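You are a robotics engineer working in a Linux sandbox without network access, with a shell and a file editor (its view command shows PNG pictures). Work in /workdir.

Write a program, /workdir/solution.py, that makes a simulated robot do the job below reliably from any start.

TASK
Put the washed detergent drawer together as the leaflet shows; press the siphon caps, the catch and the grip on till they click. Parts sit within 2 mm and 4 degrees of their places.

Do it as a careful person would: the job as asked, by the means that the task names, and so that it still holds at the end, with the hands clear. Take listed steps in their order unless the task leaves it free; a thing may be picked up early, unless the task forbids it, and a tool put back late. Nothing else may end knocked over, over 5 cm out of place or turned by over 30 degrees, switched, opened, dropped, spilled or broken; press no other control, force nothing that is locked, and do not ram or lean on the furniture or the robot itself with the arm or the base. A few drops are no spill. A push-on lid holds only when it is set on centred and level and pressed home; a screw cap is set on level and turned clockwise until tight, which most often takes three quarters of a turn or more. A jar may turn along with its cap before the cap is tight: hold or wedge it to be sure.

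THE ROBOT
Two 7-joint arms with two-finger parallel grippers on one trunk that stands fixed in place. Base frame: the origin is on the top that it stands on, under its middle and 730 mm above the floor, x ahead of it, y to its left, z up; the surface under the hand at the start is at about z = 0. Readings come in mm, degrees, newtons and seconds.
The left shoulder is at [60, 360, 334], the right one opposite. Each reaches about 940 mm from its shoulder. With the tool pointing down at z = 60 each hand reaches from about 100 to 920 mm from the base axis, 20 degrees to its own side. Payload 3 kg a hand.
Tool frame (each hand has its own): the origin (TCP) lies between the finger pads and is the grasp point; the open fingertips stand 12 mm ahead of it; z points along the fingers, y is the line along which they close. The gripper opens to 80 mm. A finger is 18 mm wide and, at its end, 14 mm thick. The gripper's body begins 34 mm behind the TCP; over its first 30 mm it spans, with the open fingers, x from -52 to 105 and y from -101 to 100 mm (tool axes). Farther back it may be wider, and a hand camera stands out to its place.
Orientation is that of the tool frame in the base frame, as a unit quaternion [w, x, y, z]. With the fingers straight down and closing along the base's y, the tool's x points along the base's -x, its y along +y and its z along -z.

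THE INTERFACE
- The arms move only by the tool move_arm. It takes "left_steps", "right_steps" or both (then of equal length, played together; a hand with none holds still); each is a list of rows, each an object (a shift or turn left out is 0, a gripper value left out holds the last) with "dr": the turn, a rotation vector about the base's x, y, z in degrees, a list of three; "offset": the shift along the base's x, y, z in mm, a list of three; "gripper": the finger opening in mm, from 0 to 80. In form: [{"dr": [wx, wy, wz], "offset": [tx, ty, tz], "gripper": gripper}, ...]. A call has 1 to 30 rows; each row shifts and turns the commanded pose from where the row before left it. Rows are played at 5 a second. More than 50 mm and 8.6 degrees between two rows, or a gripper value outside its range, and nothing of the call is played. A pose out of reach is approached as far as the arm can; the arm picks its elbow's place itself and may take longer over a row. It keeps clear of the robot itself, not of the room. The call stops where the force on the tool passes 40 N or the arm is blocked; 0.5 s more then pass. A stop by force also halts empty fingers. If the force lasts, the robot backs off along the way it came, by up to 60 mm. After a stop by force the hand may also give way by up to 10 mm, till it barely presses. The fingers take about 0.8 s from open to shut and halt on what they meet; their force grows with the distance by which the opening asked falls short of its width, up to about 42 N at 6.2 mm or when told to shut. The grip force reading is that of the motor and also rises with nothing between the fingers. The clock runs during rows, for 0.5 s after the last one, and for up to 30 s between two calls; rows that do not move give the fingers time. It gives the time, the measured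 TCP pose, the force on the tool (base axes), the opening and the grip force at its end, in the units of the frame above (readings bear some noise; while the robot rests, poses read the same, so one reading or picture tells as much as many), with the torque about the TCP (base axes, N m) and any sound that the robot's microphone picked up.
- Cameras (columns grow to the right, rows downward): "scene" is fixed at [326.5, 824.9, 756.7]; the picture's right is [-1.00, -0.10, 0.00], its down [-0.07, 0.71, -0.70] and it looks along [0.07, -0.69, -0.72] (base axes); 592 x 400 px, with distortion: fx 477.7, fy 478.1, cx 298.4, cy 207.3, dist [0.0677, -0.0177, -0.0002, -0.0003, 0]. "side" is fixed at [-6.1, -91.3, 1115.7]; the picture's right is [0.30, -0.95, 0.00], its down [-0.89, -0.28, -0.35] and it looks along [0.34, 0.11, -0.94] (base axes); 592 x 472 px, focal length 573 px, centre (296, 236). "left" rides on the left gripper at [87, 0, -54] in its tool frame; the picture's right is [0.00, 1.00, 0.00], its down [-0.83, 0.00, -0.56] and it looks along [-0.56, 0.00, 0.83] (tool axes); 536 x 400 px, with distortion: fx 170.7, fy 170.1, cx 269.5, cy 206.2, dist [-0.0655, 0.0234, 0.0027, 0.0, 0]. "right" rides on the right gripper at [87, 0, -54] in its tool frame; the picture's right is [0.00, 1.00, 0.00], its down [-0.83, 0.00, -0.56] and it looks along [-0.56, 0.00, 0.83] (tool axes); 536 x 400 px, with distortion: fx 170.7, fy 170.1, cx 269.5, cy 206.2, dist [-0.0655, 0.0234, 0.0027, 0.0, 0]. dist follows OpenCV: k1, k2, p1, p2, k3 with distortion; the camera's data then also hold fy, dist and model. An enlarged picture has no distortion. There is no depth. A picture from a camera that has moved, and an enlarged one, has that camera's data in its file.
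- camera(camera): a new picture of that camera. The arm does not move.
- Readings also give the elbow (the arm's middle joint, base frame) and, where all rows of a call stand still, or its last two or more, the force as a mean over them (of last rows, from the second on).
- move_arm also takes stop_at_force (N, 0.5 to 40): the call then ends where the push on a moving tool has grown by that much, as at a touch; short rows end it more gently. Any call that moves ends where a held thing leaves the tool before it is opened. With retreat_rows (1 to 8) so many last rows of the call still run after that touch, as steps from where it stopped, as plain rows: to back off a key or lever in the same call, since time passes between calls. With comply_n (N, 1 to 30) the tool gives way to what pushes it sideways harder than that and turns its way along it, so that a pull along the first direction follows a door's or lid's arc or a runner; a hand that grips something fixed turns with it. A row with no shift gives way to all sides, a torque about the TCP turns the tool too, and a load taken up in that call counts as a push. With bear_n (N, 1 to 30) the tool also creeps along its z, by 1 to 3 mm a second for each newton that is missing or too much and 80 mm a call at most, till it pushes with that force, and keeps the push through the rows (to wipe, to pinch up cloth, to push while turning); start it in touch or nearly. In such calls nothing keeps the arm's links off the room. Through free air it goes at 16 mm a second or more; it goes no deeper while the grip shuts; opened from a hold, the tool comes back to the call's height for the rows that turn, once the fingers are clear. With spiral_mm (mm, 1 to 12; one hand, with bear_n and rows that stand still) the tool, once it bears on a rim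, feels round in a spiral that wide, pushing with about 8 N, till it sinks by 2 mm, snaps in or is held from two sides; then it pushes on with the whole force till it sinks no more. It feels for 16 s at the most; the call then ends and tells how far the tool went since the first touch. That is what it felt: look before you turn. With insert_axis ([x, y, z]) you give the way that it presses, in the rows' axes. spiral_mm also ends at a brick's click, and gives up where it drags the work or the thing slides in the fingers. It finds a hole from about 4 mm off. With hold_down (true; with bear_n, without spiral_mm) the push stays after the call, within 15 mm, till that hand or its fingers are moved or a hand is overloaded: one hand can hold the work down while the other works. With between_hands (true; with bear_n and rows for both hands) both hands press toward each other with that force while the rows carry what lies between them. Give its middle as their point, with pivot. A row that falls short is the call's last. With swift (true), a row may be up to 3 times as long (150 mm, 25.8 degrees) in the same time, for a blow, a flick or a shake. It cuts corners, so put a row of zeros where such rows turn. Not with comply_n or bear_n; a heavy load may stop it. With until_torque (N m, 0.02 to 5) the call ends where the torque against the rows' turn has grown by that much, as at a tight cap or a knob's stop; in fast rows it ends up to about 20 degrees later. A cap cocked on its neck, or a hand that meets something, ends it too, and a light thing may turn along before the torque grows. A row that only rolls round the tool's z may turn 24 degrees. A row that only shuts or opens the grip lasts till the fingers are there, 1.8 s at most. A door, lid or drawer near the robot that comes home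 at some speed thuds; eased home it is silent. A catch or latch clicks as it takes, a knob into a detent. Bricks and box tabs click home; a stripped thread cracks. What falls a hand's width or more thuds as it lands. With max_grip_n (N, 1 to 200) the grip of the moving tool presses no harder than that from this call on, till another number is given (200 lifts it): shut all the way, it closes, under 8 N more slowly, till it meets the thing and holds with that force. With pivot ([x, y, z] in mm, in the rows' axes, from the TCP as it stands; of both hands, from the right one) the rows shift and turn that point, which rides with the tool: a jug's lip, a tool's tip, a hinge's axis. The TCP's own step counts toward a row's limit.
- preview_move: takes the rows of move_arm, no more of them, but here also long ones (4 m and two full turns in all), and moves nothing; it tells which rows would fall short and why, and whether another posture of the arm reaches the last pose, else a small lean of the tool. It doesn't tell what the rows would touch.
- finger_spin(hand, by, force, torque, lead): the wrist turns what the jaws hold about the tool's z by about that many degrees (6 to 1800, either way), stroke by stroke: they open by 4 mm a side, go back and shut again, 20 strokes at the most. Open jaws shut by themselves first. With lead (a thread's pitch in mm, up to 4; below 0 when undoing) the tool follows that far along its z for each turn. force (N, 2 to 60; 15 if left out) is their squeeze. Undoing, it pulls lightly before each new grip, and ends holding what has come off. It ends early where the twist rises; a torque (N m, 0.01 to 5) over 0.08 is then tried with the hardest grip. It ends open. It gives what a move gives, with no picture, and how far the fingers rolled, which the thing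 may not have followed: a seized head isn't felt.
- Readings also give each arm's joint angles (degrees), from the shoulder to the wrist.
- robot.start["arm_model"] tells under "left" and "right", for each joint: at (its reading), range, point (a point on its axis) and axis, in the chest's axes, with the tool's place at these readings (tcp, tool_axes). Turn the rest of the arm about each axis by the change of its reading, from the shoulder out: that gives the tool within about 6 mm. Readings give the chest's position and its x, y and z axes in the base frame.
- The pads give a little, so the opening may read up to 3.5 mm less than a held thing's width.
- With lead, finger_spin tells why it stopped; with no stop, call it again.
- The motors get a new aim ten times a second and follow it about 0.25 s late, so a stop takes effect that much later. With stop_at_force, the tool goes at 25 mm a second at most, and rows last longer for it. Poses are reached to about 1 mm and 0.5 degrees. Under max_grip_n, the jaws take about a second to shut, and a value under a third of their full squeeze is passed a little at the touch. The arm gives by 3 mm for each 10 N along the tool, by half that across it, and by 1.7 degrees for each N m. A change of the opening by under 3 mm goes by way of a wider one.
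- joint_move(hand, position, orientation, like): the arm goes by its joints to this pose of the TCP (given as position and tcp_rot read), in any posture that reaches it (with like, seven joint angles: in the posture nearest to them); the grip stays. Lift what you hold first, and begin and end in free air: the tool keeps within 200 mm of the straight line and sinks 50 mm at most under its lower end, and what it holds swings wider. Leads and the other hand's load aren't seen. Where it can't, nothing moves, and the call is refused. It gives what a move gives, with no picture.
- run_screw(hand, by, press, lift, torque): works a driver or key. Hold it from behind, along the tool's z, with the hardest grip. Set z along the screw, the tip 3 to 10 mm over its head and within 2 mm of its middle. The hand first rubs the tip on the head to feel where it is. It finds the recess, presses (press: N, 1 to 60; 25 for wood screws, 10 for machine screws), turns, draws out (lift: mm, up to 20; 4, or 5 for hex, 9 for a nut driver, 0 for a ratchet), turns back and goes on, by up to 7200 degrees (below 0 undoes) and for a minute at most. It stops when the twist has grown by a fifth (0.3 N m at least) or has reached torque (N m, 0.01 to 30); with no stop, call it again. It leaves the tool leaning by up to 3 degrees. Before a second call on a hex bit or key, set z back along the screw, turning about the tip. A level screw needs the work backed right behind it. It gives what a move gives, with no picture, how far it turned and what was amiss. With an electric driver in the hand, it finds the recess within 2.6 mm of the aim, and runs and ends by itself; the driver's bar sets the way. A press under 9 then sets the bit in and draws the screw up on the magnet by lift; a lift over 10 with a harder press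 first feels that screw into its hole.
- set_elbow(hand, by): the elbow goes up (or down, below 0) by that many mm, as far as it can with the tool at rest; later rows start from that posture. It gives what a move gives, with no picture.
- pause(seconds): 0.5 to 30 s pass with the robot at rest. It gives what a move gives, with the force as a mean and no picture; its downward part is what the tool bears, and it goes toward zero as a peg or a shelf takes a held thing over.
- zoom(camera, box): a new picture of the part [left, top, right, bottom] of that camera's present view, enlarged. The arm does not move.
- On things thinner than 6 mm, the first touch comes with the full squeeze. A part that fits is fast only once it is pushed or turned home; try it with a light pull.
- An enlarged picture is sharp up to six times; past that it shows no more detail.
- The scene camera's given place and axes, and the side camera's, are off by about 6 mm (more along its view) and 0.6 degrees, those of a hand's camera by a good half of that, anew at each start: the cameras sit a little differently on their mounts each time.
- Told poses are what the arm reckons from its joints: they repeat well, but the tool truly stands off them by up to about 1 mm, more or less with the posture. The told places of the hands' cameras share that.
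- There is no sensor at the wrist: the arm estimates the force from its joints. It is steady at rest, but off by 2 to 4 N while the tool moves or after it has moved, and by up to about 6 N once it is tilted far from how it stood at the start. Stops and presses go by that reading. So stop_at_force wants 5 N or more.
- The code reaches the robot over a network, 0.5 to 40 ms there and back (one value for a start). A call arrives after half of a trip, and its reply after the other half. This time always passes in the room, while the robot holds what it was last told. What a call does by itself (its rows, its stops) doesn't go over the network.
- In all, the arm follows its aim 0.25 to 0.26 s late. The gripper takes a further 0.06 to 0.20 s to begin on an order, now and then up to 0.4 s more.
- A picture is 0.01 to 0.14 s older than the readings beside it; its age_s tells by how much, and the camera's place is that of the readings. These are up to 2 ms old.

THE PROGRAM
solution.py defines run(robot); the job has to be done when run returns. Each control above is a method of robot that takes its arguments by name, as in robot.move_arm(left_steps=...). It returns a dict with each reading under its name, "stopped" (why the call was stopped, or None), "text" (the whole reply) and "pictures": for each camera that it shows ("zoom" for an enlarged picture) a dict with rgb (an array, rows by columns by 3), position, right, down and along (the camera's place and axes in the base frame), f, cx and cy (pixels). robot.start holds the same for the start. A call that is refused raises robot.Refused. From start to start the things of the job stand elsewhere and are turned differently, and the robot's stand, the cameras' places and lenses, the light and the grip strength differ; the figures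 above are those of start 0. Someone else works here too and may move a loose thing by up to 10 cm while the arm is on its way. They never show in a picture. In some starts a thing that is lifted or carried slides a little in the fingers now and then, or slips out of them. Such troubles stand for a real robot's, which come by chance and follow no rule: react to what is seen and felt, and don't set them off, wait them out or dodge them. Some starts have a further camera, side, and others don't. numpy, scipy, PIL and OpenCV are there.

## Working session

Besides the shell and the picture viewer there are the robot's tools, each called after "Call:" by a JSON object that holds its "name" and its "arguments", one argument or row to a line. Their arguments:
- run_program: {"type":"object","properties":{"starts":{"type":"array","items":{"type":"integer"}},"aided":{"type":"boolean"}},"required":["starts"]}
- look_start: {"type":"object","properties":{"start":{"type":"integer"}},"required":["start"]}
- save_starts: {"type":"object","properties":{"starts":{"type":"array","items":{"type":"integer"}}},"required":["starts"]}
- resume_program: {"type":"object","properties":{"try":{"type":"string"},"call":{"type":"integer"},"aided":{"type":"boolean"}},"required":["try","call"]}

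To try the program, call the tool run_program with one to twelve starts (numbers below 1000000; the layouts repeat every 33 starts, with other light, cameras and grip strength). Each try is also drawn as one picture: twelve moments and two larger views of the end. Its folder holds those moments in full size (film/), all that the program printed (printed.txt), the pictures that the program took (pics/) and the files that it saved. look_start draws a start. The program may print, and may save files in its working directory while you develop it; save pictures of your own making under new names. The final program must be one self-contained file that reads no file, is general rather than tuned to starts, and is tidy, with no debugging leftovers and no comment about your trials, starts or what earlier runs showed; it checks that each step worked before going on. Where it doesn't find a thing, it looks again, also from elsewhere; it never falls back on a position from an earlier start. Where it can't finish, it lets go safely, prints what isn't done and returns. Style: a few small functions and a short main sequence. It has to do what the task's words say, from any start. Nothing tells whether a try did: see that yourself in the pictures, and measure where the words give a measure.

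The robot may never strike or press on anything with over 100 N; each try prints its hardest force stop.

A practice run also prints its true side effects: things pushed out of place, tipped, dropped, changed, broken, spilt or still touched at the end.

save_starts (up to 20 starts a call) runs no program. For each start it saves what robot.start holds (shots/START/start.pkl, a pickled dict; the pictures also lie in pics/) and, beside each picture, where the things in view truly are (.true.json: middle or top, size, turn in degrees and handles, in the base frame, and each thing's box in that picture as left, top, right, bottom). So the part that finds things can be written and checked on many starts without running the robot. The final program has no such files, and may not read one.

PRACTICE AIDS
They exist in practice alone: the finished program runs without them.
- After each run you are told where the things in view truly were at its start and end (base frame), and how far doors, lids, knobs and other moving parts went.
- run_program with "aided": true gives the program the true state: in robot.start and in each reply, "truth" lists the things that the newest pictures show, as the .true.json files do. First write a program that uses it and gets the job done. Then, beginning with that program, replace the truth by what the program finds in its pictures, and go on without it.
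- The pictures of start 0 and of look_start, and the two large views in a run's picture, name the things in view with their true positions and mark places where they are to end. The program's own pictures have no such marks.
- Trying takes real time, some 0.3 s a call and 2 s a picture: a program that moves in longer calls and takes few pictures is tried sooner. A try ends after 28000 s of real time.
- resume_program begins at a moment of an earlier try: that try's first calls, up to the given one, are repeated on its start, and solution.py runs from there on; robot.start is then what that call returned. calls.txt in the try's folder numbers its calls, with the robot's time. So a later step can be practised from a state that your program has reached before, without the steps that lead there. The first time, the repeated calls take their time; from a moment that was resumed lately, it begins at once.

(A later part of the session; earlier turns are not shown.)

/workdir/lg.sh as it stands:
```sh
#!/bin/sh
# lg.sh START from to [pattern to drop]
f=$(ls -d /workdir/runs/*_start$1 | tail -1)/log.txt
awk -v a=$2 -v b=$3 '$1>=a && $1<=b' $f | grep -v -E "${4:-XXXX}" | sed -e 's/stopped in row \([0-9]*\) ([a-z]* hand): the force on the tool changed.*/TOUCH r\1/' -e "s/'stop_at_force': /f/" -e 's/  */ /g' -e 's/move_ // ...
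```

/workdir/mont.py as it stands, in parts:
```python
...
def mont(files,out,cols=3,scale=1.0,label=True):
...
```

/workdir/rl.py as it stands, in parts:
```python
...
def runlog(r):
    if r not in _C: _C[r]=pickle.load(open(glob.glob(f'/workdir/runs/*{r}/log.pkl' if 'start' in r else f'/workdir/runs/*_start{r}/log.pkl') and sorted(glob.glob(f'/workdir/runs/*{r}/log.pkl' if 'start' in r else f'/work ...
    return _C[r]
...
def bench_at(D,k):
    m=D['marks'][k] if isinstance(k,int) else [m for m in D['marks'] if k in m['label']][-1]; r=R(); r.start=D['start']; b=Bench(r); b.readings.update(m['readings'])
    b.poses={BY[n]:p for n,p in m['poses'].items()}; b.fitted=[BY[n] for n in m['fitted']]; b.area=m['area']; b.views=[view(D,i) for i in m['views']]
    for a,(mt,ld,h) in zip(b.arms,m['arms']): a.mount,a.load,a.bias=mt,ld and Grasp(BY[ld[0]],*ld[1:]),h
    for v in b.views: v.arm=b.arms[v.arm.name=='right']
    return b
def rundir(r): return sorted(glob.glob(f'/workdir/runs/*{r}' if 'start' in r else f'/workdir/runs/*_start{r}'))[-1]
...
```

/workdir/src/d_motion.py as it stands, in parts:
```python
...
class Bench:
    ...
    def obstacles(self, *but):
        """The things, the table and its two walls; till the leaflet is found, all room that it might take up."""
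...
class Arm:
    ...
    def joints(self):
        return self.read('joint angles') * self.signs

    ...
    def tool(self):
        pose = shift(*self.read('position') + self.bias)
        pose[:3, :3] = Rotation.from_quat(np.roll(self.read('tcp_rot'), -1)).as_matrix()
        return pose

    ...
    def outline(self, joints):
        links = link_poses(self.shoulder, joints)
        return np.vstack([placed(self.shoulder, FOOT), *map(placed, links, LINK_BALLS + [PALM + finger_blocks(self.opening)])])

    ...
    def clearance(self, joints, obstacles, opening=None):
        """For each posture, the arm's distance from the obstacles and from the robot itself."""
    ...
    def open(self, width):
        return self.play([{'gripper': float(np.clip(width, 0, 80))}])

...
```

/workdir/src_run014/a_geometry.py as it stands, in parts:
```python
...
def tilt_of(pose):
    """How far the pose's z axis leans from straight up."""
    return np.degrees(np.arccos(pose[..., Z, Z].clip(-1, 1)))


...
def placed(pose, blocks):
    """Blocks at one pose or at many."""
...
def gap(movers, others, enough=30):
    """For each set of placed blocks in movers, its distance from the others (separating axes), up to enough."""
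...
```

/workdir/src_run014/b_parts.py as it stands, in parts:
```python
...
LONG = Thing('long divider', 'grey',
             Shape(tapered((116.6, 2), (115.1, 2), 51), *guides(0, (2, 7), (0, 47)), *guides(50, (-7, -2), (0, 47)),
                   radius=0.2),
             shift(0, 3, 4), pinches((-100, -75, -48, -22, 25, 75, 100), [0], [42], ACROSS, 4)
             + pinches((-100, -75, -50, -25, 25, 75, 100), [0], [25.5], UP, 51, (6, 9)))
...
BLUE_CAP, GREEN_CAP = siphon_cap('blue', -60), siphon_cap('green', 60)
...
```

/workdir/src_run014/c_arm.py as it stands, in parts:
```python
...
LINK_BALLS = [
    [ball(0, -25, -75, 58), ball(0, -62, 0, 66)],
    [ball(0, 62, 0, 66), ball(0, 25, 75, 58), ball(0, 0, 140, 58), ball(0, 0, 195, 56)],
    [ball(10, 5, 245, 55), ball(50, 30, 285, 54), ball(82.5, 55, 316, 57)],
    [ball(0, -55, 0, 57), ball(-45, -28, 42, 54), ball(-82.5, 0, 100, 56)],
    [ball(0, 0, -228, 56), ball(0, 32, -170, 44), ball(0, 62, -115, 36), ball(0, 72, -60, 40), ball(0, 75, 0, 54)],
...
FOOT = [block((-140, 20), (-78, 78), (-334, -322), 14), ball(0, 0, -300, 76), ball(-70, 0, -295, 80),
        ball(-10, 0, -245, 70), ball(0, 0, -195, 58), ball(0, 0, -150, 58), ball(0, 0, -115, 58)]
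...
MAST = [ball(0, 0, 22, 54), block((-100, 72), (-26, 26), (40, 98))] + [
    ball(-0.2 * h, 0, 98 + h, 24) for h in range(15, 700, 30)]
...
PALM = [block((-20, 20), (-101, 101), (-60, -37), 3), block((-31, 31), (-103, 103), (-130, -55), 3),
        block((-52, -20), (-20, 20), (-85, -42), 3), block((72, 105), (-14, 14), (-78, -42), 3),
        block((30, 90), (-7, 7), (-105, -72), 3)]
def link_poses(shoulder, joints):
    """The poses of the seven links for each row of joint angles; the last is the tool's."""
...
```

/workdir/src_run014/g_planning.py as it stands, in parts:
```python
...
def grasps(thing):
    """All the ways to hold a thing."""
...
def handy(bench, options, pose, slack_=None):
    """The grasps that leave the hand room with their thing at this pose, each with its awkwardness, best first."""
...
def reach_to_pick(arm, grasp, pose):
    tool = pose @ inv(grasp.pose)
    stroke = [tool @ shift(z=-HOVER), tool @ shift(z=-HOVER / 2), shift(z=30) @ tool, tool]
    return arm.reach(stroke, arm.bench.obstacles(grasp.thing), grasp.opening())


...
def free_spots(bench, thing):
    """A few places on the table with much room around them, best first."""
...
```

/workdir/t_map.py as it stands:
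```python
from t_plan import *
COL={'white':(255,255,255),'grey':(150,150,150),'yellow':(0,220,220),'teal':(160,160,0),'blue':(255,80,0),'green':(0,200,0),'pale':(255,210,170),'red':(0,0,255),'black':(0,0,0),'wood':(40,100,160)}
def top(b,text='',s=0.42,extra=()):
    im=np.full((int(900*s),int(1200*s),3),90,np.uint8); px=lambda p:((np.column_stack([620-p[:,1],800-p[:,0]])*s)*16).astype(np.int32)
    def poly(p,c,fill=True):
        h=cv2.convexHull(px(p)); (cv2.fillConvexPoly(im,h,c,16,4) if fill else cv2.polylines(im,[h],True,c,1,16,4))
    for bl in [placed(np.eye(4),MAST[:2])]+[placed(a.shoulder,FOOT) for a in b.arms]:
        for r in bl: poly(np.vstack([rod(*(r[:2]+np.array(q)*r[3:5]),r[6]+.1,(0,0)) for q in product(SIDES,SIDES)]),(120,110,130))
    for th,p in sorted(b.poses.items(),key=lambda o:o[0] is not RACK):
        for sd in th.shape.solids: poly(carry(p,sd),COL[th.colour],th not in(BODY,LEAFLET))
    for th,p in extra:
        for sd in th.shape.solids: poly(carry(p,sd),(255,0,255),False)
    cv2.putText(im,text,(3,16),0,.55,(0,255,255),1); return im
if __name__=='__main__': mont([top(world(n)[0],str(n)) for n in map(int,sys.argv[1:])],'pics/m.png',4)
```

```bash
cd /workdir && cat > e4.py <<'E'
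from rl import *
np.set_printoptions(precision=0)
def pairs(a,j):
    L=link_poses(a.shoulder,j[None]); limbs=[*map(placed,L,LINK_BALLS),placed(L[-1],PALM)]; base=[placed(a.shoulder[None],FOOT)]+limbs[:4]
    return np.array([[gap(l,x,99)[0] for x in base[:4]] for l in limbs[4:]])
if __name__=='__main__':
  for r,ns in (('56',(139,144)),('70',(162,179)),('87',(85,155,178)),('92',(178,)),('63',(144,190,256))):
    D=runlog('014_start'+r)
    for n in ns:
        k=[i for i,m in enumerate(D['marks']) if m['n']<=n][-1]; b=bench_at(D,k); a=b.arms[0]
        print(r,n,D['marks'][k]['n'],D['marks'][k]['label'],a.joints,a.tool[:3,3],a.clearance(a.joints[None],b.obstacles(a.held)),*pairs(a,a.joints))
  print(a.limits.T)
E
python3 e4.py
```

```text
56 139 139 press_home left [-112.  -18.   71.  172.   52.   22.  179.] [221. 116.  99.] (array([4.]), array([30.])) [99. 99. 76. 69.] [99. 99. 49. 99.] [99. 99. 99. 99.]
56 144 144 insert left [-163.   -2.  113.  174.   21.    6.  198.] [221. 116.  67.] (array([-1.]), array([30.])) [99. 99. 70. 67.] [99. 99. 42. 99.] [99. 99. 99. 99.]
70 162 162 inspect liquid gate [-104.   19.  134.  164.  154.  -31.   55.] [238. 425. 156.] (array([30.]), array([27.])) [99. 99. 92. 72.] [96. 99. 27. 99.] [72. 95. 30. 99.]
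70 179 179 inspect liquid gate [ 60. -17. -33. 163. 164. -33.  41.] [239. 426. 169.] (array([30.]), array([30.])) [99. 99. 96. 72.] [99. 45. 99. 99.] [74. 32. 99. 99.]
87 85 82 press_home right [ -0. -40.  -0. 105.  -0. 115.   0.] [323. 358. 659.] (array([30.]), array([30.])) [99. 99. 99. 72.] [99. 99. 99. 99.] [99. 99. 99. 99.]
87 155 155 insert left [-107.  -33.   64.  174.   57.   38.   90.] [198. 119. 127.] (array([30.]), array([30.])) [99. 99. 71. 67.] [99. 99. 43. 99.] [99. 99. 83. 99.]
87 178 178 insert left [-106.  -33.   63.  174.   56.   38.   86.] [198. 119. 128.] (array([30.]), array([30.])) [99. 99. 70. 67.] [99. 99. 43. 99.] [99. 99. 81. 99.]
92 178 178 inspect liquid gate [ -6. -33.  57. 174.  50.  37.  94.] [289. 525. 140.] (array([30.]), array([30.])) [99. 99. 70. 67.] [99. 99. 47. 99.] [99. 99. 85. 99.]
63 144 144 insert left [-65. -43.  62. 174.  58.  45.  33.] [322. 260. 152.] (array([30.]), array([30.])) [99. 99. 70. 67.] [99. 99. 42. 99.] [99. 99. 76. 99.]
63 190 190 insert left [-65. -43.  62. 174.  58.  45.  33.] [322. 260. 152.] (array([30.]), array([30.])) [99. 99. 70. 67.] [99. 99. 42. 99.] [99. 99. 76. 99.]
63 256 256 inspect liquid gate [ -6. -41.  58. 174.  53.  44.  92.] [288. 526. 158.] (array([30.]), array([30.])) [99. 99. 70. 67.] [99. 99. 47. 99.] [99. 99. 76. 99.]
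[[-164.  -99. -164.    6. -164.  -33. -119.]
 [ 164.   99.  164.  174.  164.  179.  209.]]
```

```bash
cd /workdir && cat > e5.py <<'E'
from rl import *
import re
np.set_printoptions(precision=0)
for r in ('56','63','86','87','50','84'):
    D=runlog('014_start'+r); stops=[int(l.split()[0]) for l in open(rundir(r)+'/log.txt') if 'would meet' in l]
    for k,m in enumerate(D['marks']):
        if m['n'] in stops:
            stops.remove(m['n']); b=bench_at(D,k); A,B=[a.outline(a.joints) for a in b.arms]
            g=np.array([gap(A[:,None],x[None],99) for x in B]); print(r,m['n'],'arms %.0f'%g.min(),np.unravel_index(g.argmin(),g.shape))
    # closest the arms were in any view
    out=[]
    for v in D['views']:
        R_=v['robot'][len(MAST):]; A,B=R_[:len(R_)//2],R_[len(R_)//2:]; out.append(gap(A[None],B,99)[0])
    print(r,'views',np.sort(out)[:6])
E
python3 e5.py; ./lg.sh 50 255 350 'fit |truth|> |REFUSED' 150 | head -70
```

```text
56 222 arms 56 (np.int64(29), np.int64(24))
56 489 arms 49 (np.int64(29), np.int64(24))
56 views [26. 26. 29. 31. 35. 35.]
63 144 arms 99 (np.int64(0), np.int64(0))
63 190 arms 99 (np.int64(0), np.int64(0))
63 views [18. 18. 27. 28. 28. 32.]
86 views [28. 28. 28. 34. 34. 37.]
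87 147 arms 99 (np.int64(0), np.int64(0))
87 178 arms 99 (np.int64(0), np.int64(0))
87 views [23. 23. 26. 26. 26. 28.]
50 views [26. 29. 29. 32. 32. 36.]
84 views [27. 27. 28. 28. 30. 37.]
```

```bash
cd /workdir && ./lg.sh 44 285 380 'fit |REFUSED|go [lr] joint|> next|> insp|approach' 150 | head -90; ./lg.sh 44 495 520 'fit |REFUSED|go [lr] joint|> next|approach' 150 | head -20
```

```text
 287 624 grab r 1 [0 0 0] -> [596.2, -220.2, 17.9] F [-0.9, 0.1, 1.6] w 17.4 head pan, tilt: [-17.0, 65.8]
 288 625 truth siphon cap (596.0, -221.0, 45.0) -163.0 85
 288 625 pick r 4 [ 0. 0. 35.] -> [595.5, -221.0, 52.6] F [0.7, -1.4, 0.2] w 17.4 head pan, tilt: [-17.0, 65.8]
 288 626 < pick right cpu 0 
 288 626 < next_move green siphon cap cpu 7 
 288 626 > set_down right
 289 626 truth siphon cap (598.0, -221.0, 53.0) 152.0 64
 290 635 truth siphon cap (597.0, -223.0, 17.0) 152.0 64
 290 635 set_down r 20 [ -1.4 -1.4 -39.6] {f6} -> [595.1, -220.4, 23.7] F [0.4, -1.2, 0.3] w 17.4 head pan, tilt: [-17.0, 65.8] TOUCH r20
 291 639 truth siphon cap (592.0, -221.0, 11.0) -166.0 85
 291 639 release r 1 [0 0 0] -> [595.1, -220.2, 23.6] F [0.3, -1.7, -0.6] w 27.3 head pan, tilt: [-17.0, 65.8]
 292 640 release r 6 [-5.4 8.5 59.2] -> [588.9, -212.2, 83.1] F [0.6, -1.3, 0.0] w 79.8 head pan, tilt: [-17.0, 65.8]
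 292 643 < set_down right cpu 0 
 299 654 < inspect green siphon cap cpu 2 True
 299 654 < next_move green siphon cap cpu 9 
 299 654 > pick right
 306 670 grab r 1 [0 0 0] -> [597.0, -211.8, 77.3] F [-1.2, -2.1, 0.5] w 34.8 head pan, tilt: [-17.0, 65.8]
 310 676 truth siphon cap (592.0, -221.0, 11.0) -165.0 85
 310 676 grab r 1 [0 0 0] -> [591.7, -219.3, 16.9] F [1.0, -0.3, 0.3] w 17.2 head pan, tilt: [-17.0, 65.8]
 311 677 truth siphon cap (592.0, -221.0, 48.0) -165.0 85
 311 677 pick r 4 [ 0. 0. 37.] -> [591.7, -219.4, 53.8] F [0.0, -0.9, -2.2] w 17.2 head pan, tilt: [-17.0, 65.8]
 311 678 < pick right cpu 0 
 311 678 < next_move green siphon cap cpu 7 
 311 678 > set_down right
 312 678 truth siphon cap (598.0, -221.0, 48.0) -168.0 79
 313 686 truth siphon cap (598.0, -221.0, 13.0) -169.0 79
 313 686 set_down r 20 [ -0.6 -0.1 -39.1] {f6} -> [597.1, -219.0, 18.9] F [0.1, -0.1, 0.4] w 17.2 head pan, tilt: [-17.0, 65.8] TOUCH r20
 314 690 truth siphon cap (598.0, -219.0, 11.0) -163.0 85
 314 690 release r 1 [0 0 0] -> [597.0, -219.0, 18.8] F [0.1, -0.1, -0.1] w 27.3 head pan, tilt: [-17.0, 65.8]
 315 691 release r 5 [-5. 9.5 59. ] -> [591.3, -209.3, 77.8] F [-1.4, -0.4, 1.1] w 80.1 head pan, tilt: [-17.0, 65.8]
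 315 694 < set_down right cpu 0 
 323 706 < inspect green siphon cap cpu 2 True
 328 722 < inspect front panel cpu 4 True
 328 722 < next_move green siphon cap cpu 16 
 328 722 > pick left
 331 727 grab l 1 [0 0 0] -> [440.1, -307.1, 128.2] F [0.3, -3.4, -1.4] w 37.4 head pan, tilt: [-17.0, 65.8]
 335 733 truth front panel (440.0, -306.0, 41.0) -179.0 1
 335 733 grab l 1 [0 0 0] -> [439.1, -306.6, 69.4] F [1.2, -2.3, 0.1] w 21.6 head pan, tilt: [-17.0, 65.8]
 336 734 truth front panel (440.0, -306.0, 71.0) -179.0 1
 336 734 pick l 4 [ 0. 0. 31.] -> [439.4, -306.3, 100.0] F [1.3, -3.0, -1.6] w 21.6 head pan, tilt: [-17.0, 65.8]
 336 735 < pick left cpu 0 
 336 735 < next_move green siphon cap cpu 5 
 337 735 truth front panel (484.0, -255.0, 132.0) -127.0 0
 338 742 truth front panel (517.0, -200.0, 73.0) -75.0 0
 340 744 truth front panel (518.0, -199.0, 61.0) -74.0 1
 341 746 truth front panel (518.0, -200.0, 49.0) -75.0 1
 342 747 truth front panel (518.0, -200.0, 42.0) -75.0 1
 343 748 truth front panel (533.0, -258.0, 42.0) -75.0 0
 343 748 truth siphon cap (606.0, -270.0, 11.0) 177.0 85
 343 748 sweep l 15 [ 15.5 -58. 0. ] {f10} -> [533.5, -258.4, 70.5] F [-0.2, -1.4, -1.3] w 21.6 head pan, tilt: [-17.0, 65.8]
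 344 752 truth front panel (533.0, -258.0, 102.0) -75.0 0
 344 752 truth siphon cap (606.0, -271.0, 11.0) 177.0 86
 344 752 sweep l 6 [ 0. 0. 60.] -> [533.1, -257.8, 130.5] F [1.1, -1.0, -4.8] w 21.6 head pan, tilt: [-17.0, 65.8]
 344 753 < FAILED inspect green siphon cap : no camera gets a view
 344 753 < next_move green siphon cap cpu 4 
 344 753 > set_down left
 345 753 truth front panel (442.0, -234.0, 387.0) -72.0 18
 346 761 truth front panel (277.0, -137.0, 558.0) -71.0 29
 347 763 truth front panel (426.0, 426.0, 667.0) -10.0 34
 348 766 truth front panel (526.0, 475.0, 72.0) 0.0 0
 349 768 truth front panel (527.0, 476.0, 41.0) 0.0 0
 349 768 set_down l 19 [ 0.4 -0.3 -36.5] {f6} -> [526.7, 476.0, 69.2] F [1.5, -2.5, -0.7] w 21.6 head pan, tilt: [-17.0, 65.8] TOUCH r19
 350 772 truth front panel (526.0, 475.0, 41.0) 0.0 0
 350 772 release l 1 [0 0 0] -> [526.3, 475.2, 69.2] F [1.6, -2.7, -0.7] w 31.7 head pan, tilt: [-17.0, 65.8]
 351 773 release l 6 [-0.3 0.8 60. ] -> [525.3, 476.5, 129.1] F [-0.2, -2.5, -2.7] w 80.1 head pan, tilt: [-17.0, 65.8]
 351 776 < set_down left cpu 2 
 356 784 < inspect green siphon cap cpu 1 True
 358 803 < inspect pull grip cpu 2 True
 358 803 < next_move green siphon cap cpu 21 
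 358 803 > pick right
 361 808 grab r 1 [0 0 0] -> [542.3, -349.2, 75.8] F [-0.4, -1.9, 1.3] w 53.0 head pan, tilt: [-17.0, 65.8]
 365 813 grab r 1 [0 0 0] -> [543.6, -349.4, 14.2] F [-0.7, -0.6, 1.0] w 36.1 head pan, tilt: [-17.0, 65.8]
 366 814 truth pull grip (544.0, -349.0, 41.0) 56.0 0
 366 814 pick r 4 [ 0. 0. 33.] -> [543.6, -348.9, 47.3] F [0.4, -1.4, -1.0] w 36.1 head pan, tilt: [-17.0, 65.8]
 366 816 < pick right cpu 0 
 366 816 < next_move green siphon cap cpu 5 
 367 816 truth pull grip (575.0, -326.0, 42.0) 104.0 0
 369 823 truth pull grip (575.0, -326.0, 31.0) 105.0 0
 370 824 truth pull grip (575.0, -326.0, 20.0) 104.0 1
 371 825 truth pull grip (576.0, -325.0, 11.0) 104.0 0
 372 826 truth siphon cap (580.0, -179.0, 11.0) -178.0 85
 372 826 truth pull grip (550.0, -227.0, 11.0) 104.0 0
 372 826 sweep r 25 [-25.9 96.6 0. ] {f10} -> [550.2, -227.4, 17.5] F [1.9, -1.4, 0.9] w 36.1 head pan, tilt: [-17.0, 65.8]
 373 832 truth pull grip (550.0, -227.0, 71.0) 104.0 1
 373 832 sweep r 6 [ 0. 0. 60.] -> [550.2, -227.3, 77.0] F [-1.1, -2.6, -1.0] w 36.1 head pan, tilt: [-17.0, 65.8]
 373 833 < FAILED inspect green siphon cap : no camera gets a view
 373 833 < next_move green siphon cap cpu 4 
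 373 833 > set_down right
 374 833 truth pull grip (451.0, -325.0, 43.0) 89.0 1
 375 840 truth pull grip (449.0, -324.0, 8.0) 90.0 0
 499 1116 grab r 1 [0 0 0] -> [598.8, -208.6, 77.6] F [-0.6, -0.3, 0.7] w 35.4 head pan, tilt: [-17.0, 65.8]
 503 1122 truth siphon cap (593.0, -218.0, 11.0) -165.0 86
 503 1122 grab r 1 [0 0 0] -> [593.3, -215.6, 18.1] F [1.5, -1.3, -0.3] w 17.2 head pan, tilt: [-17.0, 65.8]
 504 1123 truth siphon cap (593.0, -217.0, 47.0) -165.0 86
 504 1123 pick r 4 [ 0. 0. 37.] -> [593.1, -215.1, 54.6] F [1.5, -0.5, -0.6] w 17.2 head pan, tilt: [-17.0, 65.8]
 504 1125 < pick right cpu 1 
 504 1125 < FAILED assemble green siphon cap : no camera gets a view
 504 1125 > set_down right
 506 1127 truth siphon cap (598.0, -220.0, 13.0) -168.0 80
 506 1127 set_down r 20 [ -1. -0.5 -38.8] {f6} -> [596.1, -218.1, 20.0] F [0.5, -1.1, 1.1] w 17.2 head pan, tilt: [-17.0, 65.8] TOUCH r20
 507 1132 truth siphon cap (597.0, -219.0, 11.0) -162.0 85
 507 1132 release r 1 [0 0 0] -> [596.1, -218.1, 19.9] F [0.6, -1.0, 0.6] w 27.0 head pan, tilt: [-17.0, 65.8]
 508 1133 release r 5 [-5.1 9. 59.1] -> [590.4, -209.9, 78.5] F [-0.1, -1.2, -1.0] w 80.1 head pan, tilt: [-17.0, 65.8]
 508 1134 < set_down right cpu 0 
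```

```bash
cd /workdir && ./lg.sh 44 240 284 'fit |REFUSED|go [lr] joint|> |< |approach' 120 | sed 's/head pan.*//' | head -40; cat > e6.py <<'E'
from rl import *
from t_map import top
D=runlog('014_start44'); ims=[]
k=[i for i,m in enumerate(D['marks']) if m['n']<=299][-1]; b=bench_at(D,k); ims.append(top(b,'44',.7)); th=GREEN_CAP
print(b.area, b.poses[th])
for c,g in handy(b,grasps(th),b.poses[th])[:14]:
    print(g.width,'%.1f'%c,'lean in hand %.0f'%(180-tilt_of(g.pose)),inv(g.pose)[:3,3],['%.1f'%reach_to_pick(a,g,b.poses[th])[0] for a in b.arms])
print(free_spots(b,th))
D=runlog('014_start74'); b=bench_at(D,-1); ims.append(top(b,'74',.7)); print(b.poses[LONG])
mont(ims,'pics/m.png',2)
E
python3 e6.py; ./lg.sh 74 55 76 'fit |REFUSED|> |< ' 130
```

```text
 247 528 truth siphon cap (173.0, -420.0, 51.0) -62.0 0
 248 529 truth siphon cap (180.0, -456.0, 140.0) -63.0 10
 249 538 truth siphon cap (404.0, -482.0, 99.0) 14.0 41
 250 540 truth siphon cap (593.0, -210.0, 55.0) 121.0 50
 251 542 truth siphon cap (592.0, -210.0, 20.0) 122.0 53
 252 546 truth siphon cap (588.0, -207.0, 11.0) -162.0 85
 263 570 truth siphon cap (588.0, -207.0, 11.0) -161.0 86
 264 571 truth siphon cap (587.0, -207.0, 47.0) -161.0 86
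 265 572 truth siphon cap (598.0, -221.0, 48.0) -169.0 80
 266 580 truth siphon cap (598.0, -221.0, 13.0) -169.0 80
 267 585 truth siphon cap (597.0, -220.0, 11.0) -163.0 85
[[-120. -680.]
 [ 720.  690.]] [[   0.52   -0.73    0.44  582.62]
 [   0.32   -0.31   -0.9  -202.46]
 [   0.79    0.61    0.07    9.78]
 [   0.      0.      0.      1.  ]]
19 2.2 lean in hand 90 [ 6.06  3.5  19.  ] ['inf', '0.8']
19 2.5 lean in hand 90 [ 6.06  3.5  19.  ] ['inf', '0.9']
19 3.1 lean in hand 105 [ 5.86  3.38 17.19] ['inf', 'inf']
[array([ 600., -225.,    0.]), array([550., 475.,   0.]), array([ 200., -200.,    0.]), array([200.,  25.,   0.]), array([ 500., -175.,    0.]), array([450.,   0.,   0.])]
[[  0.51   0.    -0.86 218.9 ]
 [  0.86   0.01   0.51 377.19]
 [  0.01  -1.     0.     7.24]
 [  0.     0.     0.     1.  ]]
 69 168 truth long divider (191.0, 317.0, 26.0) 63.0 0
 70 169 truth long divider (191.0, 317.0, 59.0) 63.0 0
 71 170 truth long divider (191.0, 370.0, 13.0) 78.0 75
 72 185 truth long divider (198.0, 368.0, 7.0) 78.0 90
```

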